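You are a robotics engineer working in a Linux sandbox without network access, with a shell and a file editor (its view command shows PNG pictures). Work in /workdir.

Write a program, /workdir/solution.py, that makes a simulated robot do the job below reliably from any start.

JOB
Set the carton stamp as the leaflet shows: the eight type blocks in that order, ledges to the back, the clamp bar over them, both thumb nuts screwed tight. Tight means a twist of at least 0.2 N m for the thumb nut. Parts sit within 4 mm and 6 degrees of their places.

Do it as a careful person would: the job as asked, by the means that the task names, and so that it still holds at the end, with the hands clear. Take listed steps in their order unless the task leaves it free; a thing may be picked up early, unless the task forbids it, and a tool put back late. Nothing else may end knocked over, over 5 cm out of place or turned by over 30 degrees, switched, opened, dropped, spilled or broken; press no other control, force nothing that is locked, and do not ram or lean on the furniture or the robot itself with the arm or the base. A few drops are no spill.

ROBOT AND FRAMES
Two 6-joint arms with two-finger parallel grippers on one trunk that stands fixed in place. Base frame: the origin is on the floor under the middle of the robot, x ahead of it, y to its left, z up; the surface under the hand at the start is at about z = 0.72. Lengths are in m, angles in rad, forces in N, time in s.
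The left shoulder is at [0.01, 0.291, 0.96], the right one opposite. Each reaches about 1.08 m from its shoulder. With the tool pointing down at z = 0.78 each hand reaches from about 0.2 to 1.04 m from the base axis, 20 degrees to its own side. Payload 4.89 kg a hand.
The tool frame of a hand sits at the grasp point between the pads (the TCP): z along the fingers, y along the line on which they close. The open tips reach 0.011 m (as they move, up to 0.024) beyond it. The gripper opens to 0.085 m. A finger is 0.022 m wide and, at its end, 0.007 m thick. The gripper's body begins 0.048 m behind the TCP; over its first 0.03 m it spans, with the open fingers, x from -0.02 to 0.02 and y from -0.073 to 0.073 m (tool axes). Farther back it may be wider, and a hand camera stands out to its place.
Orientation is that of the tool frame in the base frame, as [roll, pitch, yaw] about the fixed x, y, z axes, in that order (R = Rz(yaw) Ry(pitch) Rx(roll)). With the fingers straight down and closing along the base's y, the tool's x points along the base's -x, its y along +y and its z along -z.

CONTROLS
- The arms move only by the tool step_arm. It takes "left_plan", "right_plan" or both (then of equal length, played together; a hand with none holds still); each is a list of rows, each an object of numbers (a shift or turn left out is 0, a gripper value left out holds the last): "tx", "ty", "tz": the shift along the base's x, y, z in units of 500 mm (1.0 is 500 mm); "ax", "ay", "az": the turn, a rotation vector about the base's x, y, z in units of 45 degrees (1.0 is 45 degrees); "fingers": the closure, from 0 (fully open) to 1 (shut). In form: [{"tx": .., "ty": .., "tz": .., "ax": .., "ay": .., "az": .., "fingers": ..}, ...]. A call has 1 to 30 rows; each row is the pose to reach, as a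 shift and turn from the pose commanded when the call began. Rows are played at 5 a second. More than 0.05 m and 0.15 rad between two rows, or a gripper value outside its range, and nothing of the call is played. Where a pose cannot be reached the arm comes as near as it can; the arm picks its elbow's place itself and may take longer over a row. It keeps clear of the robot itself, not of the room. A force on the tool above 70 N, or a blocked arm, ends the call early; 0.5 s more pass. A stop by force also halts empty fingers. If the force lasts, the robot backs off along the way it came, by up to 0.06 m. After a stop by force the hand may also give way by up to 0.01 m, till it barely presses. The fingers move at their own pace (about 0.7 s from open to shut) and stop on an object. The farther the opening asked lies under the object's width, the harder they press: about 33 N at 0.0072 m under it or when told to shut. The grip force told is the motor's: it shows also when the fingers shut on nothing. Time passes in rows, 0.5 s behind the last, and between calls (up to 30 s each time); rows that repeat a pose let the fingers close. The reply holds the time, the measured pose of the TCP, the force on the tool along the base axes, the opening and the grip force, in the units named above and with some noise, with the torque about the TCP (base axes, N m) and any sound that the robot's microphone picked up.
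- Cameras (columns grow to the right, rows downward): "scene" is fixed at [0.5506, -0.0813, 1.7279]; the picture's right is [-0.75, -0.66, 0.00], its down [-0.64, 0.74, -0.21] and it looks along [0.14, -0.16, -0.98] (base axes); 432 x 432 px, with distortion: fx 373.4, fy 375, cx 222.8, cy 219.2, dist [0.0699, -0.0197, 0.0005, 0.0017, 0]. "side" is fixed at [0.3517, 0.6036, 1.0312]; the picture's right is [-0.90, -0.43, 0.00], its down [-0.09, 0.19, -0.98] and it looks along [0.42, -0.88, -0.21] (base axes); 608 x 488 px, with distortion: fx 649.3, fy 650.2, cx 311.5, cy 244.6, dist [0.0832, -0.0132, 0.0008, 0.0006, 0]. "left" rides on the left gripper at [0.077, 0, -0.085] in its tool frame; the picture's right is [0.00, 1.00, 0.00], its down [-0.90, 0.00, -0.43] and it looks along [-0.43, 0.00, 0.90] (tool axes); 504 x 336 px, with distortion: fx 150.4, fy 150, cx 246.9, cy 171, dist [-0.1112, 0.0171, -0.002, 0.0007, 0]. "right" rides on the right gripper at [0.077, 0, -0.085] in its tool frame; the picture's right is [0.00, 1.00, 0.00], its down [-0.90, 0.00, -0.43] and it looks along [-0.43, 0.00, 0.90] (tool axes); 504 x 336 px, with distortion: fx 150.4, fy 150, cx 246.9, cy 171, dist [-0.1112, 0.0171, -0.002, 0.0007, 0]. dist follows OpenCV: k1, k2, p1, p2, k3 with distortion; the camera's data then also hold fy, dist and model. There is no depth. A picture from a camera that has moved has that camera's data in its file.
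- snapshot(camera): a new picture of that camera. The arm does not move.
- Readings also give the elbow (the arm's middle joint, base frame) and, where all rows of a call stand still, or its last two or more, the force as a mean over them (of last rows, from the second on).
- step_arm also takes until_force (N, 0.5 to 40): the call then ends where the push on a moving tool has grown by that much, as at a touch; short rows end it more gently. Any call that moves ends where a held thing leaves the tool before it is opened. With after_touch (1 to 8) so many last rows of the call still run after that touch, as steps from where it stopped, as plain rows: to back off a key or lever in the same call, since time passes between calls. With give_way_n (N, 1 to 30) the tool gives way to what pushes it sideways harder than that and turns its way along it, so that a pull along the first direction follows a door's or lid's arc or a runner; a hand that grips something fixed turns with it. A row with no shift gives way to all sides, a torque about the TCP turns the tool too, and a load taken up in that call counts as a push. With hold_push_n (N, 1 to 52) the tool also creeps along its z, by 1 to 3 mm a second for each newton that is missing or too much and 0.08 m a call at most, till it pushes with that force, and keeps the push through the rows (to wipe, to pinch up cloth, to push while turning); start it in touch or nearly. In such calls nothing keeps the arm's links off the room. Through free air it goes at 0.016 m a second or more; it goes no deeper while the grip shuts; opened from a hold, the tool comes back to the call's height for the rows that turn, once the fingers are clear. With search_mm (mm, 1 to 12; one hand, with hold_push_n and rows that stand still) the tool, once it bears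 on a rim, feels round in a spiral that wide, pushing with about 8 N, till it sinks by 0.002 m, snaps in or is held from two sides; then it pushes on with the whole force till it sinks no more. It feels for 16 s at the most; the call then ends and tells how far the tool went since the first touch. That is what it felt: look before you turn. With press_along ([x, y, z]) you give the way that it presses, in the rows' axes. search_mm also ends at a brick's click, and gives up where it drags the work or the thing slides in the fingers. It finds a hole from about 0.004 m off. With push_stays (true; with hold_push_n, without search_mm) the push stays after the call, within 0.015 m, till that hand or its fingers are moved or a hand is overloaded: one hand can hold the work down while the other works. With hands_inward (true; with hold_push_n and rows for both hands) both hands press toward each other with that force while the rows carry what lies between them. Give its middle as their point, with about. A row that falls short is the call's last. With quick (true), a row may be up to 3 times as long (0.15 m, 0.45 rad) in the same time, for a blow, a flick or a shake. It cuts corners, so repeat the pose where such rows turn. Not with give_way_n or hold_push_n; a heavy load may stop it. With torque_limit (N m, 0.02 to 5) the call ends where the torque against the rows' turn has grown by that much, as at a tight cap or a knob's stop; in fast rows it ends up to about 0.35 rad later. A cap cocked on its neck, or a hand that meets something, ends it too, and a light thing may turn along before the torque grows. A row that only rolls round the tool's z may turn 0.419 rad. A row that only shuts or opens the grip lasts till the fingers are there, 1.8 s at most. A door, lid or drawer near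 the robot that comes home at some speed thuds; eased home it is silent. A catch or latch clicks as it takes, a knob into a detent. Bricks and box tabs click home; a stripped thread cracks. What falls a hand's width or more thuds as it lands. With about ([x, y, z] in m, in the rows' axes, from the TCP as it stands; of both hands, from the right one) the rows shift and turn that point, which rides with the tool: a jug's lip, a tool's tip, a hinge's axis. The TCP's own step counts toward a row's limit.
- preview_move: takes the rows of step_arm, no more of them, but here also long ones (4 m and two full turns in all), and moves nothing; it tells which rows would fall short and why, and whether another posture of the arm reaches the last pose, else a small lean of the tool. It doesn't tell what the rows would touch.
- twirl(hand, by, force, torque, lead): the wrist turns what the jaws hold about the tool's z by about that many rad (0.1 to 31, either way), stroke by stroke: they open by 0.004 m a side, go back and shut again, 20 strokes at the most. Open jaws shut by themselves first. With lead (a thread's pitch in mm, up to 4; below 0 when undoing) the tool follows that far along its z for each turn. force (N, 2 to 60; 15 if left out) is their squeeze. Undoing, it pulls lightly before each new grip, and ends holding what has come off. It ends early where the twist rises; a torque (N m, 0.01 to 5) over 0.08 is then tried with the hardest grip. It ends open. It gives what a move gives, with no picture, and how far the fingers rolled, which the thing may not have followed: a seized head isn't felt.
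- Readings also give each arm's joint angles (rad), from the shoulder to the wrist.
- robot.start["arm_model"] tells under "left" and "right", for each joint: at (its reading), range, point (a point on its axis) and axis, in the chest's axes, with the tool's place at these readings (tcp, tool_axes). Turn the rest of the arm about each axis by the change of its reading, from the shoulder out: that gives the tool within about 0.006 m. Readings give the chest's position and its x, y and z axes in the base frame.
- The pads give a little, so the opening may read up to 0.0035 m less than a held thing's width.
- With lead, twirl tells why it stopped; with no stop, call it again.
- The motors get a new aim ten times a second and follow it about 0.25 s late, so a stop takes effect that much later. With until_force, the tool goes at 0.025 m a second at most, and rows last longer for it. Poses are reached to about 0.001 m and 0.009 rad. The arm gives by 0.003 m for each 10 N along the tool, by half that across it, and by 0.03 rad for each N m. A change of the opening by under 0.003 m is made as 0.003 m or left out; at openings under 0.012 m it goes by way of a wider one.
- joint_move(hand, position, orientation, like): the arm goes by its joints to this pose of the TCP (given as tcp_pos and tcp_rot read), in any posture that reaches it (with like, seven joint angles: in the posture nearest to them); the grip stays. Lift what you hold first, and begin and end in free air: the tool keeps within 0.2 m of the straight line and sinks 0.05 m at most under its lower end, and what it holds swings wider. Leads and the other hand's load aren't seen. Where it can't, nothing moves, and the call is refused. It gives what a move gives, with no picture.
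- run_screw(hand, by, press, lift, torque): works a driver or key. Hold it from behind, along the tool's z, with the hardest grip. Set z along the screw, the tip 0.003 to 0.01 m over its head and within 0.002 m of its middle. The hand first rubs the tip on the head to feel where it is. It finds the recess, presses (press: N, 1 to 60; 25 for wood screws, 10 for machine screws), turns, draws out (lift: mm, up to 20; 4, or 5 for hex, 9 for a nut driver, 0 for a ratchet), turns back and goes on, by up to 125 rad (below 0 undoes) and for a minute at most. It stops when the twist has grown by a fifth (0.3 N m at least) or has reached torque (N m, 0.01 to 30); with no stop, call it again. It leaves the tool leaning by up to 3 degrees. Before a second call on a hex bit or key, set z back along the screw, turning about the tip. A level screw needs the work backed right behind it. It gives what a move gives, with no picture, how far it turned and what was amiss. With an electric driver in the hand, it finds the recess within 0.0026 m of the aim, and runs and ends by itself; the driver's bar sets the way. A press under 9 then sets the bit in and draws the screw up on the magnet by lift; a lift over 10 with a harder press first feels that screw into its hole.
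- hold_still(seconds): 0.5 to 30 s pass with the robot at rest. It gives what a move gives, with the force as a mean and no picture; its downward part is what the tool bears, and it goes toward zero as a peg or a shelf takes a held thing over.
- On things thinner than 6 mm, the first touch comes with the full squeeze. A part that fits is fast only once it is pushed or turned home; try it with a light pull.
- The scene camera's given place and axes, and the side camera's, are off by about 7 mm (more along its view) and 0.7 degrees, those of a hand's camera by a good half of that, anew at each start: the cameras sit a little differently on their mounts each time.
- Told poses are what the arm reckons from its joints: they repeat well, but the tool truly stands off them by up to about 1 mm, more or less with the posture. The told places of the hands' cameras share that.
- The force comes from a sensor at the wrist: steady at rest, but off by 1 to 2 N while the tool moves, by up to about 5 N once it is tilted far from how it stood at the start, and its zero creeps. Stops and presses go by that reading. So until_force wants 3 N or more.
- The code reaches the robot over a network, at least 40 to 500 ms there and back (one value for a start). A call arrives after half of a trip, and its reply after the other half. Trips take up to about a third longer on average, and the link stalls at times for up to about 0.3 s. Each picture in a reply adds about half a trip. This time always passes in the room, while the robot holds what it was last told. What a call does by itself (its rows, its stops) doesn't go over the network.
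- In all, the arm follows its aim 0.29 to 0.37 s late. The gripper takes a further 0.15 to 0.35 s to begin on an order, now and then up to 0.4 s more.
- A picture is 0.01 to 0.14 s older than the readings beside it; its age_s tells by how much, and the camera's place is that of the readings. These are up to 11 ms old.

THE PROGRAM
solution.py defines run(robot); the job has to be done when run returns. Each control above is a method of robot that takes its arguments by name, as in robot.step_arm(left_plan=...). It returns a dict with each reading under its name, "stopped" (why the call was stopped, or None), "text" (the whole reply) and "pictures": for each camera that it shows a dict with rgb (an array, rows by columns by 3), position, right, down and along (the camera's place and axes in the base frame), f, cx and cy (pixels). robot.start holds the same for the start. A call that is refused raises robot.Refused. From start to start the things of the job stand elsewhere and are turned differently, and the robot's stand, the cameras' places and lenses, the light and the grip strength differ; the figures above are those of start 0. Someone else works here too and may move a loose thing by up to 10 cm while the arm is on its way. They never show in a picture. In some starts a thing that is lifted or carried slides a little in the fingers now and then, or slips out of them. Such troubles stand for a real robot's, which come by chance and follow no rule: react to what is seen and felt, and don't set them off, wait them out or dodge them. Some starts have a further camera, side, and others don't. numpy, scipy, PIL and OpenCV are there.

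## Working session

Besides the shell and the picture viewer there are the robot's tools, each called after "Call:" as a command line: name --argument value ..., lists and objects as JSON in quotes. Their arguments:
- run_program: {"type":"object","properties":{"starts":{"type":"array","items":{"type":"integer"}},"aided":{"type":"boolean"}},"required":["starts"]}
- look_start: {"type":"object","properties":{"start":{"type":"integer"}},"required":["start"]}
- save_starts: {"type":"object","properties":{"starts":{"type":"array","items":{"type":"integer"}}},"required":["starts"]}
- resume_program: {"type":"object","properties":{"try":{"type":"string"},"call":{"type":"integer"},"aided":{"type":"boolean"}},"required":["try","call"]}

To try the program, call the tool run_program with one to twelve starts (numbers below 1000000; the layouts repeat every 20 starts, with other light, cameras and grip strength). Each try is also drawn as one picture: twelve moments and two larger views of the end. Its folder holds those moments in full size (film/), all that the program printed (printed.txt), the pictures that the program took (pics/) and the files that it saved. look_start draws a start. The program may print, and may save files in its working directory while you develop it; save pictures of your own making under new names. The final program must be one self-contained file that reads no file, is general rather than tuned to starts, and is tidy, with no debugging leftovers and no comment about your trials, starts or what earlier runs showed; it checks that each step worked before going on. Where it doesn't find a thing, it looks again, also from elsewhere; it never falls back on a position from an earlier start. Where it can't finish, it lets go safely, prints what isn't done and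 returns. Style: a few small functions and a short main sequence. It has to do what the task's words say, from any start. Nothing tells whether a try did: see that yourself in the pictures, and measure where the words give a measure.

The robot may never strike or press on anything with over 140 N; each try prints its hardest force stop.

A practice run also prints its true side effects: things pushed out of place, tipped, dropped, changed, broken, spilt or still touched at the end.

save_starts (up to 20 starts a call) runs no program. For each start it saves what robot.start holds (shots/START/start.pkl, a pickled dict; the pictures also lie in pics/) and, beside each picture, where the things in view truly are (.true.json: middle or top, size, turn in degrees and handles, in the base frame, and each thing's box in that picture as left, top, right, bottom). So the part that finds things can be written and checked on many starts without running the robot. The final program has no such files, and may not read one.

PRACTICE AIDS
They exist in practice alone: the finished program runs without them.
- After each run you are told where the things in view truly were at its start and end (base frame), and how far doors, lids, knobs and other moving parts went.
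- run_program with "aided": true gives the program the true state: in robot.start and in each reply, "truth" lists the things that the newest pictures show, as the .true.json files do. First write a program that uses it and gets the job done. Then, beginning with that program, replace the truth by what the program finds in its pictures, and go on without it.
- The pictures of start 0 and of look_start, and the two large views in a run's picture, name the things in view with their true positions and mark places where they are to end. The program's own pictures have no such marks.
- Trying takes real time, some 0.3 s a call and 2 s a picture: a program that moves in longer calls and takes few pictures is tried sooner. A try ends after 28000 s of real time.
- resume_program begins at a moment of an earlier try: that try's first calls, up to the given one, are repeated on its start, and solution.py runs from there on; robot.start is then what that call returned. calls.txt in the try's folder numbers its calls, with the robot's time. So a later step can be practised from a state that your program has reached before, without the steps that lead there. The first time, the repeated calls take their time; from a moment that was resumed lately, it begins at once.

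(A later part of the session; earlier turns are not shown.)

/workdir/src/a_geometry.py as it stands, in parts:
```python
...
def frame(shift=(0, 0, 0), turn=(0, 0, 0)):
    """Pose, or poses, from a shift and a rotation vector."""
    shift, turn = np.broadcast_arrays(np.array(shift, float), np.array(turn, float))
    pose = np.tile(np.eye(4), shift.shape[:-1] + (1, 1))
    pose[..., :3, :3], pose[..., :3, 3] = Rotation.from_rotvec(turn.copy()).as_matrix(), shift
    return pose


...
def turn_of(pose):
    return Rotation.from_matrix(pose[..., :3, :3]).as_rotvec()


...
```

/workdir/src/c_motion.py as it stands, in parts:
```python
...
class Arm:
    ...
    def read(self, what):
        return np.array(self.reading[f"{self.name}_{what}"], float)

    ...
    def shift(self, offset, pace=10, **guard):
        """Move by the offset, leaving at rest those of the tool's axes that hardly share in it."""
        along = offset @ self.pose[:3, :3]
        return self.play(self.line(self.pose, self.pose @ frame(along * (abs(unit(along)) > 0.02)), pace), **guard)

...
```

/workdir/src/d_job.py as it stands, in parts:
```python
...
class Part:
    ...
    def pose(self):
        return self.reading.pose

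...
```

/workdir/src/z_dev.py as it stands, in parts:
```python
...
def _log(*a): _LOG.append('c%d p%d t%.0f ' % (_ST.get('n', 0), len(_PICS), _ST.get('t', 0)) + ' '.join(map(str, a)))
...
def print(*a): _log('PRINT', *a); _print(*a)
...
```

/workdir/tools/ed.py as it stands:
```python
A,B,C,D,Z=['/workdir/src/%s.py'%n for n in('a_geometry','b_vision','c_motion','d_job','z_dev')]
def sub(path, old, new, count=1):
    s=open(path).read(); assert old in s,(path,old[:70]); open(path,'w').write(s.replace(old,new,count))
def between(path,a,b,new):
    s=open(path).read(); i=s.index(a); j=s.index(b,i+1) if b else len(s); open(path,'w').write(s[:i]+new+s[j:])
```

```bash
cd /workdir && cat src/c_motion.py
```

```text
# ---------------------------------------------------------------- moving

DOWN = yaw(-np.pi / 2) @ frame(turn=(np.pi, 0, 0))  # fingers down, the camera on the robot's side
FROM_CAMERA = frame((-76.8, 0, 84.6))  # the TCP as seen from the hand's camera, in tool axes
FIRST_BASE = yaw(np.pi / 2) @ up(-759)  # until the stamp is found, the robot's base is right under the origin
LEAST_STEP = np.array([1, 1, 1, 0.0085, 0.0085, 0.0085])
TRAVEL_HEIGHT, FULL_STRETCH, FULL_ROLL = 75, 808, 2.85


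class Arm:
    def __init__(self, robot, name):
        self.robot, self.name, self.reading = robot, name, robot.start
        self.shoulder = 1000 * np.add(robot.start["chest position"], robot.start["arm_model"][name]["point"][0])
        self.side = np.sign(self.shoulder[1])
        self.base = FIRST_BASE
        self.mount = np.eye(4)  # how the camera truly sits, from where it is said to
        self.drifts = []  # by how much the camera's told place differs from that of the tool, picture by picture

    def read(self, what):
        return np.array(self.reading[f"{self.name}_{what}"], float)

    @property
    def told(self):
        place = 1000 * self.read("tcp_pos") + np.median(self.drifts[-12:] or [0], 0)
        return frame(place, Rotation.from_euler("xyz", self.read("tcp_rot")).as_rotvec())

    @property
    def pose(self):
        return self.base @ self.told

    @property
    def opening(self):
        return 1000 * float(self.read("gripper_width"))

    @property
    def holding(self):
        return self.opening > 4 and self.read("grasp_force") > 5

    def posture(self, poses):
        """For tool poses: how far the arm is stretched, how far its wrist is rolled, where its wrist joints are."""
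        x, y, z, tcp = np.moveaxis((inv(self.base) @ poses)[..., :3, :], -1, 0)
        wrist = tcp - 242 * z - self.shoulder
        heading = np.arctan2(wrist[..., 1], wrist[..., 0])
        heading = heading + self.side * np.arcsin(134 / norm(wrist[..., :2], axis=-1).clip(135))
        across = np.stack([-np.sin(heading), np.cos(heading), 0 * heading], -1)
        link = unit(np.cross(z, across))
        joints = np.stack([wrist, wrist - 100 * link, wrist - 100 * link + 134 * self.side * across], -2)
        return (norm(joints[..., 2, :], axis=-1), np.arctan2((y * link).sum(-1), -(x * link).sum(-1)),
                apply(self.base, joints + self.shoulder))

    def call(self, control, **arguments):
        """Use one of the robot's controls; tells why it stopped early, if it did."""
        try:
            self.reading = getattr(self.robot, control)(**arguments)
        except self.robot.Refused as refusal:
            raise Retry(f"a move was refused: {refusal}")
        if "left the tool" in (self.reading["stopped"] or ""):
            raise Retry("the part slipped out of the fingers")
        return self.reading["stopped"]

    def play(self, poses, opening=None, **guard):
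        """Go through the poses, one row each."""
        for first in range(0, len(poses), 30):
            start, ends = self.told, inv(self.base) @ poses[first:first + 30]
            steps = np.c_[(ends[:, :3, 3] - start[:3, 3]) / 500, turn_of(ends @ inv(start)) / (np.pi / 4)]
            fingers = {} if opening is None else {"fingers": float(1 - opening / 85)}
            rows = [dict(zip(("tx", "ty", "tz", "ax", "ay", "az"), step), **fingers) for step in steps.tolist()]
            stopped = self.call("step_arm", **{f"{self.name}_plan": rows}, **guard)
            if stopped:
                return stopped

    def line(self, start, end, pace):
        """Rows along a straight line, with the wrist rolling the way that it can."""
        share = np.linspace(0, 1, 801)[:, None]
        lean = unit(np.cross(start[:3, 2], end[:3, 2])) * np.arccos(np.clip(start[:3, 2] @ end[:3, 2], -1, 1))
        poses = frame(start[:3, 3] + share * (end - start)[:3, 3], share * lean) @ frame(turn=turn_of(start))
        poses = poses @ yaw(np.linspace(*self.posture(np.array([start, end]))[1], 801) - self.posture(poses)[1])
        steps = inv(poses[:-1]) @ poses[1:]
        rows = np.maximum(norm(steps[:, :3, 3], axis=1) / pace, norm(turn_of(steps), axis=1) / 0.13).cumsum()
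        return [*poses[np.searchsorted(rows, np.linspace(0, rows[-1], int(rows[-1]) + 2)[1:-1])], end]

    def travel(self, end, opening=None):
        """Go up, over everything on the table, and down to the pose."""
        corners = [self.pose, lifted(self.pose), lifted(end), end]
        rows = [row for a, b in zip(corners, corners[1:]) if not np.allclose(a, b) for row in self.line(a, b, 35) + [b]]
        stopped = self.play(rows + [end], opening)
        if stopped or norm((end - self.pose)[:3, 3]) > 10:
            raise Retry(stopped or "the arm fell short")

    def shift(self, offset, pace=10, **guard):
        """Move by the offset, leaving at rest those of the tool's axes that hardly share in it."""
        along = offset @ self.pose[:3, :3]
        return self.play(self.line(self.pose, self.pose @ frame(along * (abs(unit(along)) > 0.02)), pace), **guard)

    def feel(self, offset, pace=1.5):
        """Move slowly by the offset, or until something is touched."""
        return self.shift(offset, pace, until_force=5)

    def settle(self, pose, slack=(0.4, 0.4, 0.8, 0.006, 0.006, 0.008)):
        """Go exactly to a nearby pose. The arm ignores tiny steps, so each axis that is off takes a run-up."""
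        off = np.ones(6, bool)
        if (abs(parts_of(inv(self.pose) @ pose)) > 5 * LEAST_STEP).any():
            self.play(self.line(self.pose, pose, 15) + [pose])
        for _ in range(14):
            miss = parts_of(inv(self.pose) @ pose)
            off = abs(miss) > np.where(off, 1, 2) * slack
            if not off.any():
                return
            rows = off * np.array([RANDOM.uniform(-4, -2, 6) * LEAST_STEP, miss, miss])
            self.play(self.pose @ frame(*np.hsplit(rows, 2)))

    def grip(self, opening):
        self.play([self.pose] * 2, opening)

    def release(self):
        self.grip(min(self.opening + 9, 85))
        self.shift(-30 * self.pose[:3, 2])

    def lay_down(self, tool):
        """Lower what is held until it rests, at about that pose of the tool, and let go."""
        self.play(self.line(self.pose, up(10) @ tool, 10), until_force=8)
        self.feel((0, 0, -15), 1)
        self.release()

    def look(self):
        picture = self.robot.snapshot(camera=self.name)["pictures"][self.name]
        lever = self.told[:3, :3] @ FROM_CAMERA[:3, 3]
        self.drifts.append(1000 * (picture["position"] - self.read("tcp_pos")) + lever)
        return View(self, picture, self.told, self.opening)

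    def look_from(self, poses, opening=None):
        views = []
        for pose in poses:
            self.travel(pose, opening)
            views.append(self.look())
        return views

    def park(self):
        rest = self.base @ frame((450, self.shoulder[1], 1000), (0, np.pi, 0))
        if norm((rest - self.pose)[:3, 3]) > 20:
            self.travel(rest)


def lifted(poses):
    poses = poses.copy()
    poses[..., 2, 3] = poses[..., 2, 3].clip(TRAVEL_HEIGHT)
    return poses


# ---------------------------------------------------------------- planning

Plan = namedtuple("Plan", "cost arm take grip width opening goal")


@lru_cache(None)
def hand_points(width, opening):
    """Points on the hand, both open and shut on that width, in the tool's frame."""
    wrist, camera = box((-42, 42), (-42, 42), (-200, -85)), box((45, 105), (-22, 22), (-120, -75))
    lattices = zip([wrist, camera, *finger_boxes(opening), *finger_boxes(width - 5)[-2:]],
                   [(4, 7, 2)] * 3 + [(4, 3, 2)] * 4 + [(5, 2, 3)] * 4 + [(5, 2, 3)] * 2)
    return np.vstack([apply(solid, np.array(list(product(*[np.linspace(-1, 1, n) for n in counts]))))
                      for solid, counts in lattices])


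def awkwardness(arm, poses, solids, width=85, opening=85):
    """How awkward each tool pose is: infinite if out of reach or in touch with a solid."""
    stretch, roll, joints = arm.posture(poses)
    high_stretch, high_roll, _ = arm.posture(lifted(poses))
    stretch, lean = np.maximum(stretch, high_stretch), np.arccos(-poses[..., 2, 2].clip(-1, 1))
    able = (stretch < FULL_STRETCH) & (stretch > 250) & (np.maximum(abs(roll), abs(high_roll)) < FULL_ROLL) & (lean < 1.1)
    room = np.c_[clearance(apply(np.float32(poses[able]), np.float32(hand_points(width, opening))), solids, 20),
                 clearance(joints[able], solids) - 60]
    cost = np.full(able.shape, np.inf)
    cost[able] = np.where(room.min(1) > 0.9, 0.1 * np.exp(-room.clip(0) / 3).sum(1) + 1 / room.min(1).clip(0.9), np.inf)
    return cost + lean ** 2 + stretch / 400 + (stretch - 780).clip(0) / 30


def within_reach(arm, poses, solids):
    """The poses, each drawn toward the shoulder as far as needed, and how far that is: infinite if in vain."""
    draws = np.r_[np.arange(0, 200, 15), np.inf]
    way = unit((apply(arm.base, arm.shoulder) - poses[..., :3, 3]) * (1, 1, 0))
    drawn = frame(np.multiply.outer(draws.clip(0, 200), way)) @ poses
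    able = np.isfinite(awkwardness(arm, drawn, solids))
    able[-1] = True
    first = able.argmax(0)
    return np.take_along_axis(drawn, first[None, ..., None, None], 0)[0], draws[first]


@lru_cache(None)
def grips(name, axis):
    """The width along one of a part's axes, tool poses on the part that close along it, and how poorly each holds."""
    shape = SHAPES[name]
    span = shape.corners[:, 2] if axis == 2 else apply(shape.boxes[name == "bar"], np.outer((-1, 1), (1, 1, 1)))[:, axis]
    width = np.ptp(span)
    closing = frame(np.eye(3)[axis] * (span.min() + width / 2), np.cross((0, 1, 0), np.eye(3)[axis]) * np.pi / 2)
    poses = np.array([closing @ frame(turn=(0, angle, 0)) @ flip for flip in yaw([0, np.pi])
                      for angle in np.radians(range(0, 360, 15))])
    poses = poses[:, None] @ frame([(x, 0, z - tip_reach(width)) for x in range(-9, 10, 3) for z in range(-8, 7, 2)])
    pad = np.array([(x, 0, tip_reach(width) - z) for x in range(-12, 13, 2) for z in range(-1, 30, 2)])
    beyond, under = (np.array([shape.contains(apply(poses, pad + (0, side * (width / 2 + offset), 1.5 * (offset > 0))))
                               for side in (-1, 1)]) for offset in (1.5, -1.2))
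    area = 4 * under[..., (abs(pad[:, 0]) < 11) & (pad[:, 2] < tip_reach(width))].sum(-1).min(0)
    good = ~beyond.any((0, -1)) & (area > 0.2 * area.max())
    return width, poses[good], 0.7 * area.max() / area[good]


def setting_grips(name):
    """The same for the grips from straight above with which a part is put in its place."""
    if name in TYPE:
        width, middle = 28, frame((max(0, 13 - TYPE[name][0] / 2), 0, -2.5)) @ yaw([0, np.pi])
    else:
        width, middle = (12, frame([(10, 0, -3.5)])) if name == "bar" else (25.4, frame([(0, 0, -3.5)]))
    return width, middle @ frame((0, 0, tip_reach(width)), (np.pi, 0, 0)), np.zeros(len(middle))


def likenesses(name, pose):
    """The poses in which the part looks just the same."""
    if name == "nut":
        return pose @ yaw(np.arctan2(pose[2, 1], pose[2, 0]) + np.radians(range(0, 360, 15)))
    return pose @ yaw([0, np.pi] if name == "bar" else [0])


def plan_move(arm, name, pose, holds, goals, goal_costs, solids):
    """The easiest way for this arm to take the part by one of the holds and bring it to one of the goals."""
    width, tools, grip_costs = holds
    skews = np.radians(range(-24, 25, 4) if name == "bar" else [0])
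    tips = up(tip_reach(width) - 3)
    takes = likenesses(name, pose)[:, None, None] @ tools[:, None] @ tips @ frame(turn=np.outer(skews, (1, 0, 0))) @ inv(tips)
    for opening, tightness in (width + 13, 0), (width + 7, 2):
        take_costs = awkwardness(arm, takes, solids, width, opening) + grip_costs[:, None] + 5 * abs(skews)
        able = np.nonzero(take_costs < np.sort(np.append(take_costs, np.inf))[:1500][-1])
        if not len(able[0]):
            continue
        used, index = np.unique(able[1], return_inverse=True)
        puts = goals[:, None] @ tools[used]
        rolling = abs(arm.posture(puts)[1][:, index] - arm.posture(takes[able])[1])
        costs = (awkwardness(arm, puts, solids, width, width + 9) + goal_costs[:, None])[:, index] + take_costs[able]
        costs += tightness + 0.15 * rolling + np.where((name == "bar") & (rolling > 2.2), np.inf, 0)
        goal, take = np.unravel_index(costs.argmin(), costs.shape)
        if np.isfinite(costs.min()):
            return Plan(costs.min(), arm, takes[able][take], tools[able[1][take]], width, opening, goals[goal])


def resting_poses(name, spot):
    """Ways to lay a part down on the spot, and a cost for each that grows with the turning still needed."""
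    quarter = np.pi / 2
    sides = {(0, 0, 0): 0}
    if name != "bar":
        sides.update({(0, quarter, 0): 10, (0, -quarter, 0): 10, (quarter, 0, 0): 10, (0, np.pi, 0): 20})
    headings = yaw([0, np.pi] if name == "bar" else np.radians(range(0, 360, 45)))
    poses = [frame(spot) @ up(-apply(side, SHAPES[name].corners)[:, 2].min()) @ headings @ side
             for side in frame(turn=list(sides))]
    return np.concatenate(poses), np.repeat(list(sides.values()), len(headings))
```

```bash
cd /workdir && cat src/d_job.py; cat src/z_dev.py; cat tools/build.sh
```

```text
# ---------------------------------------------------------------- the job

KINDS = ((list(TYPE), len(TYPE)), (["bar"], 1), (["nut"], 2))

# Views as (the camera's x, y, z, the hand's turn and its tilt in degrees); those of the stamp for the right hand.
BOARD_VIEWS = [(30, 700, 290, 0, 0), (0, 600, 380, 0, 10), (-200, 650, 350, 0, 10), (180, 650, 350, 0, 10)]
STAMP_VIEWS = [(0, -60, 240, 0, 0), (50, -50, 135, 0, 0), (0, -100, 135, 0, 25), (100, -10, 135, 80, 0),
               (140, -40, 135, 80, 25), (-30, 0, 135, -100, 0), (60, 0, 160, -100, -20)]
CLOSE_VIEWS = [(-110, -10, 140, 0, 0), (0, -100, 135, 0, 15), (110, -10, 140, 0, 0), (0, 70, 155, 0, -15)]


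def viewpoint(x, y, z, turn, tilt):
    return frame((x, y, z), (0, 0, np.radians(turn))) @ frame(turn=(np.radians(tilt), 0, 0)) @ DOWN @ FROM_CAMERA


def on_stamp(place):
    return abs(place[0]) < 150 and abs(place[1]) < 50


def credible(reading):
    return reading.score > 100 and reading.colour > 0.15 and reading.colour + reading.edges > 0.75


class Part:
    """A part that was seen, with a reading for each name that it might have."""

    def __init__(self, readings):
        self.readings, self.seat = readings, None
        self.scores = np.array([reading.score for reading in readings.values()])
        self.name = list(readings)[self.scores.argmax()]

    @property
    def reading(self):
        return self.readings[self.name]

    @property
    def pose(self):
        return self.reading.pose

    def expect_at(self, pose):
        self.readings = {name: reading._replace(pose=pose) for name, reading in self.readings.items()}

    def sits_in(self, seat, raised=0):
        """Whether it is in that seat, or at most so far above it."""
        miss = self.pose[:3, 3] - seat[:3, 3]
        turn = min(norm(turn_of(inv(seat) @ likenesses(self.name, self.pose)), axis=1))
        return norm(miss[:2]) < 3 and -2.5 < miss[2] < 2.5 + raised and turn < (0.25 if self.name == "nut" else 0.07)


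class Job:
    def __init__(self, robot):
        self.arms, self.parts = [Arm(robot, "left"), Arm(robot, "right")], []
        self.surveys = self.troubles = 0

    def scene(self, without=None):
        """The fixtures and the known parts as (box, material)."""
        return FIXTURES + [(part.pose @ solid, material) for part in self.parts if part is not without
                           for solid, material in zip(SHAPES[part.name].boxes, [SHAPES[part.name].material] * 2 + [RED])]

    def solids(self, without=None):
        return [solid for solid, _ in self.scene(without)]

    def part_in(self, seat):
        return next((part for part in self.parts if part.seat is seat), None)

    def use(self, arm):
        """Get the other arm out of this one's way."""
        self.arms[arm is self.arms[0]].park()
        return arm

    def arm_for(self, place):
        """The arm nearer to the place; in doubt the one that is already out."""
        def effort(arm):
            stretch = arm.posture(frame(place) @ DOWN)[0]
            return stretch + 3 * max(stretch - 740, 0) + 120 * (arm.pose[2, 3] > 220)

        return self.use(min(self.arms, key=effort))

    # ------------------------------------------------------------ finding things

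    def find_stamp(self):
        """Find the stamp roughly, then exactly with each hand's camera."""
        for view in BOARD_VIEWS:
            scout = self.use(self.arms[0])
            stamp = find_board(*scout.look_from([scout.base @ inv(FIRST_BASE) @ viewpoint(*view)], 85))
            if stamp is not None and all(self.measure_stamp(arm, stamp) for arm in self.arms):
                return
        raise Failure("the stamp was not found")

    def measure_stamp(self, arm, stamp):
        self.use(arm).base, mount = inv(stamp), arm.mount
        mirror = (-arm.side, 1, 1, -arm.side, 1)
        poses, drawn = within_reach(arm, np.array([viewpoint(*np.multiply(view, mirror)) for view in STAMP_VIEWS]), SOLIDS)
        views = arm.look_from(poses[np.isfinite(drawn)], 85)
        if len(views) > 3 and (calibrate(arm, views) > 0.65 or calibrate(arm, views) > 0.5):
            return True
        arm.mount = mount
        return False

    def survey(self):
        """Look over the table for all loose parts, each time from other places."""
        wide, views = self.surveys % 2, []
        self.surveys += 1
        for arm in sorted(self.arms, key=lambda arm: arm.pose[2, 3]):
            poses = []
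            for row, y in enumerate(range(90 + 40 * wide, -280, -95)):
                for x in range(55 - 45 * wide, 380, 120)[::(-1) ** row]:
                    turns = np.array([viewpoint(-arm.side * x, y, 150, arm.side * turn, 0) for turn in (30 * wide, 60, 100)])
                    poses += list(turns[np.isfinite(awkwardness(arm, turns, SOLIDS))][:1])
            views += self.use(arm).look_from(poses, 85)
        for view in views:
            view.weigh(FIXTURES)
        self.parts = [part for part in self.parts
                      if part.seat is not None and match(SHAPES[part.name], part.pose[None], views)[0][0] > 0]
        self.discover(views)

    def discover(self, views):
        """Add the parts that the views show and that are still missing."""
        for view in views:
            view.weigh(self.scene())
        for names, count in KINDS:
            def known():
                return [part for part in self.parts if part.name in names]

            for spot in spots(views, SHAPES[names[0]].material) if views and len(known()) < count else []:
                if len(known()) == count or clearance(spot[None], self.solids()[len(SOLIDS):])[0] < 3:
                    continue
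                near = [view for view in views if sample(view, inv(view.pose), np.float32([[*spot, 1]]).T, 0)[1].all()]
                near.sort(key=lambda view: norm(view.pose[:3, 3] - spot))
                if len(near) > 1:
                    part = Part(recognise(names, frame(spot), near[:6], self.solids()))
                    apart = clearance(part.pose[None, :3, 3], self.solids())[0] > -3.5
                    self.parts += [part] * bool(apart and credible(part.reading))
        self.name_blocks()

    def name_blocks(self):
        """Give the blocks the different names that fit them best."""
        blocks = [part for part in self.parts if part.name in TYPE]
        scores = np.reshape([part.scores for part in blocks], (-1, len(TYPE)))
        for block, name in zip(*linear_sum_assignment(-scores)):
            blocks[block].name = list(TYPE)[name]

    def look_around(self, place):
        arm = self.arm_for(place)
        rounds = frame((*place[:2], 0)) @ yaw(np.radians(range(0, 360, 30)))[:, None] @ [viewpoint(*v) for v in CLOSE_VIEWS]
        rounds, drawn = within_reach(arm, rounds, up(10) @ self.solids())
        rolls = arm.posture(rounds)[1]
        best = (drawn.clip(0, 150).sum(1) / 30 + abs(rolls - arm.posture(arm.pose)[1]).mean(1) + np.ptp(rolls, axis=1)).argmin()
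        views = arm.look_from(rounds[best][drawn[best] < 130], 85)
        if views and on_stamp(place):
            follow_stamp(arm, views, lambda view: self.solids())
        return views

    def inspect(self, part):
        """Look closely at where the part should be; if it is gone, at what else lies about there."""
        views = self.look_around(part.pose[:3, 3])
        self.parts.remove(part)
        for view in views:
            view.weigh(self.scene())
        seen = part
        for _ in range(3 * (len(views) > 1)):
            seen = Part(recognise(list(part.readings), seen.pose, views, self.solids()))
            if credible(seen.reading) and seen.reading.edges > 0.54 - 0.04 * self.troubles:
                seen.scores += 0.5 * part.scores
                self.parts.append(seen)
                self.name_blocks()
                return seen
        self.discover(views)
        raise Retry("it is not where it was")

    def find(self, name, seat):
        """The part of that name that is in the seat or else nearest to it, freshly measured."""
        def candidates():
            return [part for part in self.parts if part.name == name and (part.seat is None or part.seat is seat)]

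        if not candidates():
            self.survey()
        if not candidates():
            raise Retry("it is not to be seen")
        part = self.inspect(min(candidates(), key=lambda part: norm((part.pose - seat)[:3, 3])))
        if part.name != name:
            raise Retry("that was another block")
        if part.pose[2, 2] > 0.7 and part.scores[list(part.readings).index(name)] < part.scores.max() - 20:
            self.survey()
            raise Retry("the block shows another sign")
        return part

    # ------------------------------------------------------------ moving things

    def entry(self, part, seat):
        """Where the part is lowered in: a block a little to the right of its left neighbour."""
        if part.name not in TYPE:
            return seat
        x, half = seat[0, 3], TYPE[part.name][0] / 2
        row = [(block.pose[0, 3], TYPE[block.name][0] / 2) for block in self.parts
               if block.name in TYPE and block.seat is not None]
        left = max([x - half] + [middle + reach for middle, reach in row if middle < x])
        right = min([POCKET_END] + [middle - reach for middle, reach in row if middle > x])
        return frame((min(left + half + 3, (left + right) / 2), *seat[1:3, 3]))

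    def easiest(self, part, holds, goals, goal_costs):
        """The easiest plan for either arm; the more has gone wrong, the more chance has a say."""
        plans = [plan_move(arm, part.name, part.pose, (width, tools, costs + self.troubles * RANDOM.random(len(costs))),
                           goals, goal_costs, self.solids(part)) for arm in self.arms for width, tools, costs in holds]
        return min(filter(None, plans), key=lambda plan: plan.cost + 0.4 * (plan.arm.pose[2, 3] > 220), default=None)

    def plan_setting(self, part, seat):
        """A plan that brings the part right to its seat, if it stands ready for that."""
        if part.pose[2, 2] > (0.7 if part.name == "bar" else 0.99):
            goals = likenesses(part.name, self.entry(part, seat))
            return self.easiest(part, [setting_grips(part.name)], goals, np.zeros(len(goals)))

    def plan_resting(self, part):
        """A plan that lays the part down in a free place, as upright as one grip allows."""
        if part.name == "bar":
            places, axes = [(x, y, -27) for x in range(-40, 121, 20) for y in (-85, -105, -125, 85)], (1,)
        else:
            places = [(x, *row) for x in range(-240, 241, 30) for row in ((-108, -27), (-220, -39))]
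            axes = (1, 2) if part.name == "nut" else (0, 1, 2)
        outline, others = SHAPES[part.name].edges[0], self.solids(part)[2:]
        room = {place: clearance(outline + place + (0, 0, 12), others).min() for place in places}
        for place in sorted(places, key=lambda place: 0.1 * abs(place[0]) - min(room[place], 60))[:3]:
            holds = [grips(part.name, axis) for axis in axes]
            plan = room[place] > 5 and self.easiest(part, holds, *resting_poses(part.name, place))
            if plan:
                return plan

    def pick(self, part, plan):
        """Take the part, after a last look at it; tells from where it was taken."""
        arm = self.use(plan.arm)
        views = arm.look_from([plan.take @ up(-35)], plan.opening)
        views[0].weigh(self.scene(part))
        level = np.sqrt(1.01 - part.pose[2, :3] ** 2)
        seen = track(SHAPES[part.name], part.pose, views, self.solids(part), np.r_[level, 0.005, 0.005, 0.005])
        moved = (seen.pose - part.pose)[:3, 3] * (1, 1, 0)
        if seen.colour < 0.05 or norm(moved) > 5:
            raise Retry("it has moved")
        take = frame(moved * (plan.take[2, 2] < -0.95)) @ plan.take
        arm.settle(take @ up(-32))
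        stuck = arm.feel((take - arm.pose)[:3, 3], 2.5) and norm((take - arm.pose)[:3, 3]) > 2
        if not stuck:
            arm.grip(0)
        if stuck or abs(arm.opening - plan.width) > 5:
            arm.grip(plan.opening)
            arm.shift(-30 * take[:3, 2])
            raise Retry("the fingers met something on the way" if stuck else "the grip missed")
        return take

    def hover(self, part, plan):
        """Hold the part over its goal and see how it sits in the hand; gives the tool's pose for the goal."""
        arm, shape, tool = plan.arm, SHAPES[part.name], plan.goal @ plan.grip
        poses = frame([(0, 45, 0), (0, -45, 0), (0, 0, 0)]) @ lifted(tool)
        views = arm.look_from(poses[arm.posture(poses)[0] < FULL_STRETCH + 3])
        if not arm.holding or abs(arm.opening - plan.width) > 2.5:
            raise Retry("it is not properly in the hand")
        if on_stamp(plan.goal[:3, 3]):
            follow_stamp(arm, views, lambda view: [*self.solids(part), *arm.base @ view.tool @ inv(plan.grip) @ shape.boxes])
        for view in views:
            view.weigh(self.scene(part))
            view.told, view.fingers = views[-1].told, views[-1].fingers
        held, closing = arm.pose @ inv(plan.grip), abs(plan.grip[:3, 1])
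        kept, fitting = polish(shape, held, views, [], (0.25, 0.25, 0.25, 0.002, 0.002, 0.002))
        play = np.r_[0.3 + (1 - closing) * (0.4 + 2.3 * abs(held[2, :3])), 0.003 + 0.08 * closing]
        slid = track(shape, held, views, [], play)
        seen = slid.pose if slid.edges > fitting + 0.1 else kept
        if norm(turn_of(inv(held) @ seen)) * abs(shape.corners).max() < 1.6:
            return frame((held - seen)[:3, 3]) @ tool
        return plan.goal @ inv(seen) @ arm.pose

    def insert(self, part, plan, seat):
        """Lower the part into its seat, trying a little aside wherever it lands on an edge."""
        arm, (height, home, slack, nudges) = plan.arm, FITS.get(part.name, FITS["block"])
        for x, y, turn in nudges:
            tool = self.hover(part, plan)
            if np.isinf(awkwardness(arm, up(3) @ tool[None], self.solids(part), plan.width, plan.width)):
                raise Retry("it has slid too far in the fingers")
            arm.settle(frame((x, y, height)) @ tool @ yaw(turn), slack)
            arm.feel((0, 0, -height - 4))
            if arm.pose[2, 3] < tool[2, 3] + home:
                break
            arm.shift((0, 0, 15), 5)
        else:
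            raise Retry("it would not go in")
        if part.name in TYPE:
            arm.shift((0, 0, 1.5))
            arm.feel((min(seat[0, 3] - plan.goal[0, 3] - x, 0) - 1.5, 0, 0), 0.5)
        arm.release()

    def move(self, part, plan, seat=None):
        """Carry out a plan, into the seat if one is given. If that fails, the part is put back."""
        arm, take = plan.arm, self.pick(part, plan)
        try:
            if seat is None:
                arm.lay_down(self.hover(part, plan))
            else:
                self.insert(part, plan, seat)
            part.expect_at(plan.goal if seat is None else seat)
        except Retry:
            if arm.holding:
                arm.travel(up(30) @ take)
                arm.lay_down(take)
            else:
                part.expect_at(frame((*arm.pose[:2, 3], 8 if on_stamp(arm.pose[:3, 3]) else -15)))
            raise

    def advance(self, name, seat):
        """Look at the part for this seat and note if it is in it; if not, bring it a step nearer."""
        part = self.find(name, seat)
        if part.sits_in(seat, raised=6.5 * (name == "nut")):
            part.seat = seat
            return
        loose = sorted((other for other in self.parts if other.seat is None),
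                       key=lambda other: norm((other.pose - part.pose)[:3, 3]))
        strays = [other for other in loose[1:] if on_stamp(other.pose[:3, 3])]
        plan = None if strays and self.troubles < 3 else self.plan_setting(part, seat)
        if plan:
            return self.move(part, plan, seat)
        for other in strays + loose[:3]:
            other = other if other is part or other not in self.parts else self.inspect(other)
            plan = self.plan_resting(other)
            if plan:
                return self.move(other, plan)
        raise Retry("there is no way to take it")

    def install(self, steps):
        """Work through the steps (name, seat). After any trouble the step before is checked again."""
        done = furthest = tries = 0
        while done < len(steps):
            name, tries = steps[done][0], tries + 1
            if tries > 40:
                raise Failure(f"'{steps[furthest][0]}' could not be put in its place")
            try:
                self.advance(*steps[done])
                done += 1
            except Retry as trouble:
                print(f"{name}: {trouble}; looking again")
                done, self.troubles = max(done - 1, 0), self.troubles + 1
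                self.recover()
            done = next((index for index, (_, seat) in enumerate(steps[:done]) if not self.part_in(seat)), done)
            if done > furthest:
                furthest, tries, self.troubles = done, 0, 0

    def recover(self):
        """Empty the hands; where trouble repeats, measure everything anew."""
        with suppress(Retry):
            self.empty_hands()
            if self.troubles % 6 == 0:
                self.find_stamp()
            if self.troubles % 3 == 0:
                self.survey()

    def empty_hands(self):
        for arm in self.arms:
            if arm.holding:
                arm.feel((0, 0, -20 - arm.pose[2, 3]))
                arm.release()

    # ------------------------------------------------------------ the nuts

    def reach_nut(self, place, roll):
        """Put the open fingers round a nut on its stud, with the wrist rolled that far."""
        arm = self.use(min(self.arms, key=lambda arm: arm.posture(frame(place) @ DOWN)[0]))
        tool = frame(place) @ setting_grips("nut")[1][0]
        tool = tool @ yaw(roll - arm.posture(tool)[1])
        arm.travel(up(15) @ tool, 40)
        arm.settle(up(15) @ tool)
        arm.feel((0, 0, -15), 2.5)
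        return arm, tool

    def run_down(self, seat):
        """Turn a nut down its thread, 1 mm a turn, in long strokes until it meets the bar."""
        height = (self.part_in(seat).pose - seat)[2, 3].clip(0, 6.2)
        arm, tool = self.reach_nut((up(height) @ seat)[:3, 3], -2.7)
        stroke = yaw(np.linspace(0, 5.4, 29)[1:])
        for turns in np.arange(14) * 5.4 / (2 * np.pi):
            arm.settle(up(-min(turns + 0.4, height)) @ tool, FITS["nut"][2])
            arm.grip(0)
            stopped = arm.play(arm.pose @ stroke, torque_limit=0.13)
            arm.grip(40)
            if stopped:
                return
            arm.play(arm.pose @ inv(stroke[1::2]))
        raise Failure("a thumb nut does not run down its stud")

    def tighten(self, seat):
        arm, _ = self.reach_nut(seat[:3, 3], -1.5)
        for torque in (0.28, 0.28, 0.25, 0.22):
            stopped = arm.call("twirl", hand=arm.name, by=4, force=60, torque=torque, lead=1)
            if "torque asked" in (stopped or ""):
                return arm.release()
        raise Failure("a thumb nut does not get tight")


# How a part goes into its seat: from what height, below what height it is in, how exactly the tool
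# has to stand over it, and the offsets (x, y, turn) that are tried.
FITS = {
    "block": (34, 3.5, (0.4, 0.2, 1, 0.004, 0.006, 0.006),
              [(x, y, 0) for x in (0, 0.9, -0.9) for y in (0, -0.6, 0.6)]),
    "bar": (28, 4, (0.2, 0.2, 1, 0.004, 0.004, 0.0015),
            [(x, y, 0) for y in (0, -0.5, 0.5) for x in (0, 0.7, -0.7, 1.4, -1.4)] + [(0, 0, 0.004), (0, 0, -0.004)]),
    "nut": (16, 8.5, (0.25, 0.25, 0.8, 0.006, 0.006, 0.04),
            [(0, 0, 0)] + [(x, y, 0) for x, y in (*circle(0.7, corners=5), *circle(1.5, corners=8))]),
}


def run(robot):
    job, blocks = Job(robot), list(SLOTS.items())
    clamp = [("bar", BAR_SEAT)] + [("nut", seat) for seat in NUT_SEATS]
    try:
        job.find_stamp()
        job.install(blocks)
        job.install(blocks + clamp)
        for seat in NUT_SEATS[::-1]:
            job.run_down(seat)
        for seat in NUT_SEATS:
            job.tighten(seat)
        for name, seat in clamp[::-1]:
            if not job.find(name, seat).sits_in(seat):
                raise Failure(f"'{name}' is not down in its place")
        print("The stamp is set.")
    except (Failure, Retry) as failure:
        print(f"Not finished: {failure}")
    with suppress(Retry):
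        job.empty_hands()
        for arm in job.arms:
            arm.park()


# ================= DEV ONLY
import pickle as _pk, time as _tm, traceback as _tb
_LOG = []; _PICS = []; _EV = []; _ST = {}
np.set_printoptions(precision=2, suppress=True, linewidth=200)
def _p(T): return '[%.1f %.1f %.1f|t%.1f y%.1f]' % (*T[:3, 3], np.degrees(np.arccos(np.clip(T[2, 2], -1, 1))), np.degrees(np.arctan2(T[1, 0], T[0, 0])))
def _d(A, B): M = inv(A) @ B; return '(%.1f %.1f %.1f|%.1f %.1f %.1f)' % (*M[:3, 3], *np.degrees(turn_of(M)))
def _log(*a): _LOG.append('c%d p%d t%.0f ' % (_ST.get('n', 0), len(_PICS), _ST.get('t', 0)) + ' '.join(map(str, a)))
class _Robot:
    def __init__(s, r): s.r = r; s.start = r.start; s.Refused = r.Refused
    def __getattr__(s, k):
        def f(**kw):
            o = getattr(s.r, k)(**kw); _ST['n'] = _ST.get('n', 0) + 1; _ST['t'] = o.get('t', _ST.get('t', 0))
            if k == 'snapshot': _ST['truth'] = o.get('truth')
            if o.get('stopped') and 'as much as was asked' not in o['stopped']: _log('STOP', k, o['stopped'][:110])
            if k == 'twirl': _log('twirl', kw['torque'], o.get('fingers rolled'), o.get('strokes'))
            for l in o.get('text', '').split('\n'):
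                if any(w in l.lower() for w in ('sound', 'heard', 'thud', 'crack', 'short')): _log('TEXT', l[:160])
            return o
        return f
def _wrap(owner, name, after):
    f = owner[name] if isinstance(owner, dict) else getattr(owner, name)
    def g(*a, **k):
        t = _tm.time(); o = f(*a, **k); _ST['T' + name] = _ST.get('T' + name, 0) + _tm.time() - t; after(o, *a, **k); return o
    owner.__setitem__(name, g) if isinstance(owner, dict) else setattr(owner, name, g)
def _view(o, v, arm, picture, tool, opening):
    p = dict(picture); p['rgb'] = cv2.imencode('.png', np.array(p['rgb']))[1]; v.id = len(_PICS); _PICS.append(dict(hand=arm.name, picture=p, tool=tool, opening=opening, truth=_ST.get('truth')))
def _weigh(o, v, scene): v.scene = scene
def _vs(views): return [(v.id, {k: getattr(v.arm, k) for k in ('base', 'mount', 'white', 'board_hue')}, v.scene) for v in views]
def _rec(o, names, guess, views, solids):
    n = sorted(o, key=lambda n: -o[n].score); r = o[n[0]]; _EV.append(('recognise', names, guess, _vs(views), solids, {k: tuple(v) for k, v in o.items()}))
    _log('e%d rec' % (len(_EV) - 1), n[0], _p(r.pose), 'v%d q%.2f e%.2f' % (len(views), r.colour, r.edges), '%s-%.0f' % (n[1], r.score - o[n[1]].score) if len(n) > 1 else '')
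def _track(o, shape, pose, views, solids, doubt):
    name = [k for k in SHAPES if SHAPES[k] is shape][0]
    if _ST.get('inrec'): return
    _EV.append(('track', name, pose, _vs(views), solids, doubt, tuple(o))); more = ''
    if not len(solids): k, f = polish(shape, pose, views, [], (0.25, 0.25, 0.25, 0.002, 0.002, 0.002)); more = 'kept %s e%.2f F%.0f' % (_d(pose, k).split('|')[0], f, views[0].arm.read('grasp_force'))
    _log('e%d track' % (len(_EV) - 1), name, _d(pose, o.pose), 'q%.2f e%.2f w%.1f' % (o.colour, o.edges, views[0].arm.opening), more)
_r0 = recognise
def recognise(*a):
    _ST['inrec'] = 1; o = _r0(*a); _ST['inrec'] = 0; return o
_wrap(View, '__init__', _view); _wrap(View, 'weigh', _weigh); _wrap(globals(), 'recognise', _rec); _wrap(globals(), 'track', _track)
_wrap(globals(), 'calibrate', lambda o, arm, v: _log('cal', arm.name, round(o, 2), _p(inv(arm.base)), arm.mount[:3, 3]))
_wrap(Arm, 'feel', lambda o, arm, off, *a: _log('feel', _p(arm.pose), 'touch' if o else 'free', arm.read('wrist_force'), arm.read('wrist_torque')))
_wrap(Arm, 'settle', lambda o, arm, pose, slack=None: slack and (abs(parts_of(inv(pose) @ arm.pose)) > 2 * np.array(slack)).any() and _log('settle-miss', _d(pose, arm.pose)))
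_wrap(Arm, 'play', lambda o, arm, *a, **k: 'torque_limit' in k and _log('stroke', _p(arm.pose), 'w%.1f' % arm.opening, arm.read('wrist_force'), arm.read('wrist_torque')))
_wrap(Job, 'easiest', lambda o, job, part, holds, *a: _log('plan', part.name, *(('%.1f' % o.cost, o.arm.name, _p(o.take), 'w%.0f/%.0f' % (o.width, o.opening), 'goal', _p(o.goal)) if o else ['none'])))
_wrap(Job, 'survey', lambda o, job: _log('survey', [p.name for p in job.parts if p.seat is None]))
_fs = follow_stamp
def follow_stamp(arm, views, solids):
    b = arm.base; _fs(arm, views, solids); _log('follow', arm.name[0], '%.1f %.1f %.2f' % tuple(parts_of(b @ inv(arm.base))[[0, 1, 5]] * (1, 1, 57.3)))
_print = print
def print(*a): _log('PRINT', *a); _print(*a)
def _probe(o, job, seat):
    if not _ST.get('truth'): return
    arm, _ = job.reach_nut(seat[:3, 3], -1.5); t0 = arm.read('wrist_torque')[2]; out = []
    def note():
        arm.robot.snapshot(camera=arm.name); c = arm.told[:3, 3] / 1000
        out.append((round(arm.read('wrist_torque')[2] - t0, 2), min((t for t in _ST['truth'] if 'nut' in t['name']), key=lambda t: norm(t['centre'] - c), default={}).get('yaw')))
    note(); arm.grip(0); note()
    for _ in range(9):
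        arm.play([arm.pose @ yaw(0.025)] * 2); note()
        if out[-1][0] > .27: break
    arm.release(); _log('probe', ' '.join('%.2f:%s' % o for o in out))
_wrap(Job, 'tighten', _probe)
_run = run
def run(robot):
    t = _tm.time()
    try: _run(_Robot(robot))
    except Exception: _log(_tb.format_exc()); _print(_tb.format_exc()[-700:])
    _log('time %.0f' % (_tm.time() - t), {k: round(v) for k, v in _ST.items() if k[0] == 'T'})
    open('log.txt', 'w').write('\n'.join(_LOG) + '\n'); _pk.dump((_PICS, _EV), open('dump.pkl', 'wb'))
cd /workdir; cat src/[a-d]_*.py > solution.py; [ "$1" = final ] || cat src/z_dev.py >> solution.py; python -c "
import ast;ast.parse(open('solution.py').read())"; wc -l solution.py
```

```bash
cd /workdir && python - <<'E'
exec(open('tools/ed.py').read())
sub(A,"""    pose[..., :3, :3], pose[..., :3, 3] = Rotation.from_rotvec(turn.copy()).as_matrix(), shift
""","""    pose[..., :3, :3] = Rotation.from_rotvec(turn.reshape(-1, 3).copy()).as_matrix().reshape(*shift.shape, 3)
    pose[..., :3, 3] = shift
""")
sub(A,"""    return Rotation.from_matrix(pose[..., :3, :3]).as_rotvec()
""","""    return Rotation.from_matrix(pose[..., :3, :3].reshape(-1, 3, 3)).as_rotvec().reshape(*pose.shape[:-2], 3)
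""")
sub(Z,"    t = _tm.time()\n    try: _run","    t = _tm.time(); import scipy, sys; _log(scipy.__version__, np.__version__, cv2.__version__, sys.version[:8])\n    try: _run")
E
sh tools/build.sh; cat tools/stat.py; cat tools/off.py; python -c "
import scipy,numpy,cv2,sys;print(scipy.__version__,numpy.__version__,cv2.__version__,sys.version)"
```

```text
1313 solution.py
import sys,re,glob,numpy as np
for d in sorted(glob.glob(f'/workdir/runs/{sys.argv[1]}_start*'),key=lambda d:int(d.split('start')[1])):
    try: L=open(d+'/log.txt').read().split('\n')
    except Exception: continue
    out=[];name=None;n=0
    for l in L:
        m=re.search(r' plan (.*?) [\d.]+ (l|r).*goal \[(\S+) (\S+)',l)
        if m:
            if name: out.append(name+(str(n) if n!=1 else ''))
            name=m[1][:3]+('' if abs(float(m[4]))<40 else '~');n=0
        if 'kept' in l: n+=1
    out.append(f'{name}{n if n!=1 else ""}')
    F=np.array([[float(x) for x in l.split()[-3:]] for l in L if ' follow ' in l])
    print(d.split('start')[1],' '.join(out),'| fol',F.std(0).round(2),abs(F).max(0),'| miss',sum('settle-miss' in l for l in L),'|',re.findall(r' F(\d+)',' '.join(L))[:1],[' '.join(l.split()[4:]) for l in L if l.split()[3:4]==['twirl']],[l.split()[4] for l in L if ' time ' in l])
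import sys,time,pickle; sys.path.insert(0,'/workdir/tools')
from cam import grid, save
for _f in ('a_geometry','b_vision','c_motion','d_job'): exec(compile(open(f'/workdir/src/{_f}.py').read(),f'/workdir/src/{_f}.py','exec'))
cv2.setNumThreads(1); np.set_printoptions(precision=2,suppress=True,linewidth=170)
S9=[0,2,3,5,7,9,10,11,14,15,17,18]
class FA:
    def __init__(s): s.base=np.eye(4); s.mount=np.eye(4)
def mkview(arm,p):
    r=p['read']; h=p['cam']
    v=View(arm,p,frame(1000*np.array(r[h+'_tcp_pos']),Rotation.from_euler('xyz',r[h+'_tcp_rot']).as_rotvec()),1000*r[h+'_gripper_width']); v.tag=p['tag']; v.truth=p.get('truth'); v.hand=h; return v
def draw(v,shape,pose,im=None,k=3,c=None,r=40):
    tc=inv(v.pose)@pose
    if c is None: c=np.vstack(project(v,tc,np.array([[0,0,0,1.]]).T)[:2])[:,0]
    A=np.array([[k,0,-(c[0]-r)*k],[0,k,-(c[1]-r)*k]],float)
    im=cv2.warpAffine(v.image if im is None else im,A,(2*r*k,2*r*k),flags=cv2.INTER_CUBIC).clip(0,255).astype(np.uint8)
    if shape is not None:
        pts,found,_,good,_=find_edges(v,shape,tc,inv(v.told@v.arm.mount)@v.fingers,1.5); pts=pts[:,good]
        for q in np.vstack(project(v,tc,pts)[:2]).T: cv2.circle(im,tuple(((q-c+r)*k).round().astype(int).tolist()),1,(0,255,255),-1)
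    return im
def kind_of(n):
    if 'nut' in n: return 'nut'
    if 'bar' in n: return 'bar'
    if 'type block' in n: return n.split()[1].upper() if 'letter' in n else n[:-11]
def load9(s):
    P=pickle.load(open(f'/workdir/runs/009_start{s}/pics.pkl','rb')); A=pickle.load(open('/workdir/tools/arms9.pkl','rb'))
    arms={h:FA() for h in('left','right')}
    for h in arms: arms[h].__dict__.update(A[s,h])
    V=[mkview(arms[p['cam']],p) for p in P]
    S=np.array([t for p in P for t in p['truth'] if t['name']=='stamp block'][0]['centre'])*1000
    TR={}
    for p in P[3:]:
        for t in p['truth']:
            k=kind_of(t['name'])
            if k:
                c=np.array(t['centre'])*1000; c=np.array([S[1]-c[1],c[0]-S[0],c[2]-759])
                if k=='nut': k=next((q for q in TR if q[:3]=='nut' and norm(TR[q][0]-c)<15),'nut%d'%len(TR))
                TR[k]=(c,t['yaw'],t['tilt'])
    return V,TR
CEN={'nut':(0,0,0),'bar':(0,0,-2.5)}
def err(k,pose,tr):
    k='nut' if k[:3]=='nut' else k
    d=apply(pose,np.array([CEN.get(k,(0,4,1.25))],float))[0]-tr[0]
    tilt=np.degrees(np.arccos(np.clip(pose[2,2],-1,1))); yaw=np.degrees(np.arctan2(pose[1,0],pose[0,0]))-90
    per=180 if k=='bar' else 360
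    return d,tilt-tr[2],0 if k=='nut' or tr[2]>60 else (yaw-tr[1]+per/2)%per-per/2
def _p(T): return '[%.1f %.1f %.1f|t%.1f y%.1f]' % (*T[:3, 3], np.degrees(np.arccos(np.clip(T[2, 2], -1, 1))), np.degrees(np.arctan2(T[1, 0], T[0, 0])))
def _d(A, B): M = inv(A) @ B; return '(%.1f %.1f %.1f|%.1f %.1f %.1f)' % (*M[:3, 3], *np.degrees(turn_of(M)))
class Run:
    def __init__(s,n): s.P,s.E=pickle.load(open(f'/workdir/runs/{n}/dump.pkl','rb'))
    def raw(s,i): return cv2.imdecode(s.P[i]['picture']['rgb'],1)
    def view(s,i,arm,scene=None):
        p=s.P[i]; a=FA(); a.__dict__.update(arm); a.name=p['hand']; v=View(a,dict(p['picture'],rgb=s.raw(i)),p['tool'],p['opening']); v.tool=a.base@p['tool']; v.truth=p['truth']; v.id=i; v.scene=scene; v.opening=p['opening']
        if scene is not None: v.weigh(scene)
        return v
    def views(s,e): return [s.view(*q) for q in s.E[e][3]]
    def show(s,e,k=3,r=45):
        E=s.E[e]
        if E[0]=='track': n,pose=E[1],E[6][0]
        else: n=max(E[5],key=lambda n:E[5][n][1]); pose=E[5][n][0]
        return [draw(v,SHAPES[n],pose,k=k,r=r) for v in s.views(e)]
def true_c(v,name,near):
    if not v.truth: return None
    S=[t for t in v.truth if t['name']=='stamp block']; C=[np.array(t['centre'])*1000 for t in v.truth if kind_of(t['name'])==name]
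    if not S or not C: return None
    S=np.array(S[0]['centre'])*1000
    return min([np.array([S[1]-c[1],c[0]-S[0],c[2]-759]) for c in C],key=lambda c:norm(c-near))
def terr(v,name,pose):
    c=true_c(v,name,pose[:3,3]); return None if c is None else (apply(pose,np.array([CEN.get(name,(0,4,1.25))],float))[0]-c).round(1)
def draw(v,shape,pose,k=3,r=40,g=.7):
    tc=inv(v.pose)@pose; c=np.vstack(project(v,tc,np.array([[0,0,0,1.]]).T)[:2])[:,0]
    A=np.array([[k,0,-(c[0]-r)*k],[0,k,-(c[1]-r)*k]],float)
    im=cv2.warpAffine(255*(v.image/255)**g,A,(2*r*k,2*r*k),flags=cv2.INTER_CUBIC).clip(0,255).astype(np.uint8)
    if shape is not None:
        for q in visible_edges(v,shape,tc,inv(v.told@v.arm.mount)@v.fingers)[1]: cv2.circle(im,tuple(((q-c+r)*k).round().astype(int).tolist()),0 if k<4 else 1,(0,255,255),-1)
    return im
1.16.1 2.3.5 4.12.0 3.13.15 (main, Aug  5 2026, 12:25:43) [GCC 15.3.0]
```

Call:
run_program --starts '[14]' --aided true

```text
start 14: the program ran to its end; ended at 2837 s after 1332 calls; force stops 0; side effects: none; picture: runs/015_start14/film.png
truly, at the start (base frame, m): arrows type block middle [0.741, -0.131, 0.747], turned -89.0 degrees; letter l type block middle [0.636, -0.066, 0.729], turned -66.0 degrees; letter i type block middle [0.714, -0.312, 0.742], turned 157.0 degrees; letter g type block middle [0.634, 0.221, 0.735], turned -128.0 degrees; letter a type block middle [0.63, -0.224, 0.732], turned 55.0 degrees; letter r type block middle [0.73, 0.177, 0.747], turned 104.0 degrees; letter f type block middle [0.737, 0.044, 0.747], turned -59.0 degrees; wine glass type block middle [0.727, -0.013, 0.747], turned 47.0 degrees; clamp bar middle [0.906, -0.149, 0.74], turned -91.0 degrees; thumb nut middle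 [0.88, 0.293, 0.726], turned -41.0 degrees; thumb nut middle [0.789, -0.314, 0.726], turned 175.0 degrees; stamp block middle [0.824, -0.02, 0.754], turned -90.0 degrees; type work board middle [0.829, -0.02, 0.731], turned -90.0 degrees
truly, at the end (base frame, m): arrows type block middle [0.807, 0.054, 0.767], turned -90.0 degrees; letter l type block middle [0.807, 0.031, 0.767], turned -90.0 degrees; letter i type block middle [0.807, 0.015, 0.767], turned -90.0 degrees; letter g type block middle [0.806, -0.003, 0.767], turned -90.0 degrees; letter a type block middle [0.806, -0.026, 0.767], turned -90.0 degrees; letter r type block middle [0.806, -0.049, 0.767], turned -90.0 degrees; letter f type block middle [0.807, -0.069, 0.767], turned -90.0 degrees; wine glass type block middle [0.807, -0.092, 0.767], turned -90.0 degrees; clamp bar middle [0.839, -0.019, 0.768], turned -90.0 degrees; thumb nut middle [0.839, 0.104, 0.771], turned 122.0 degrees; thumb nut middle [0.838, -0.144, 0.771], turned 160.0 degrees
nut: the part slipped out of the fingers; looking again
Not finished: 'nut' is not down in its place
```

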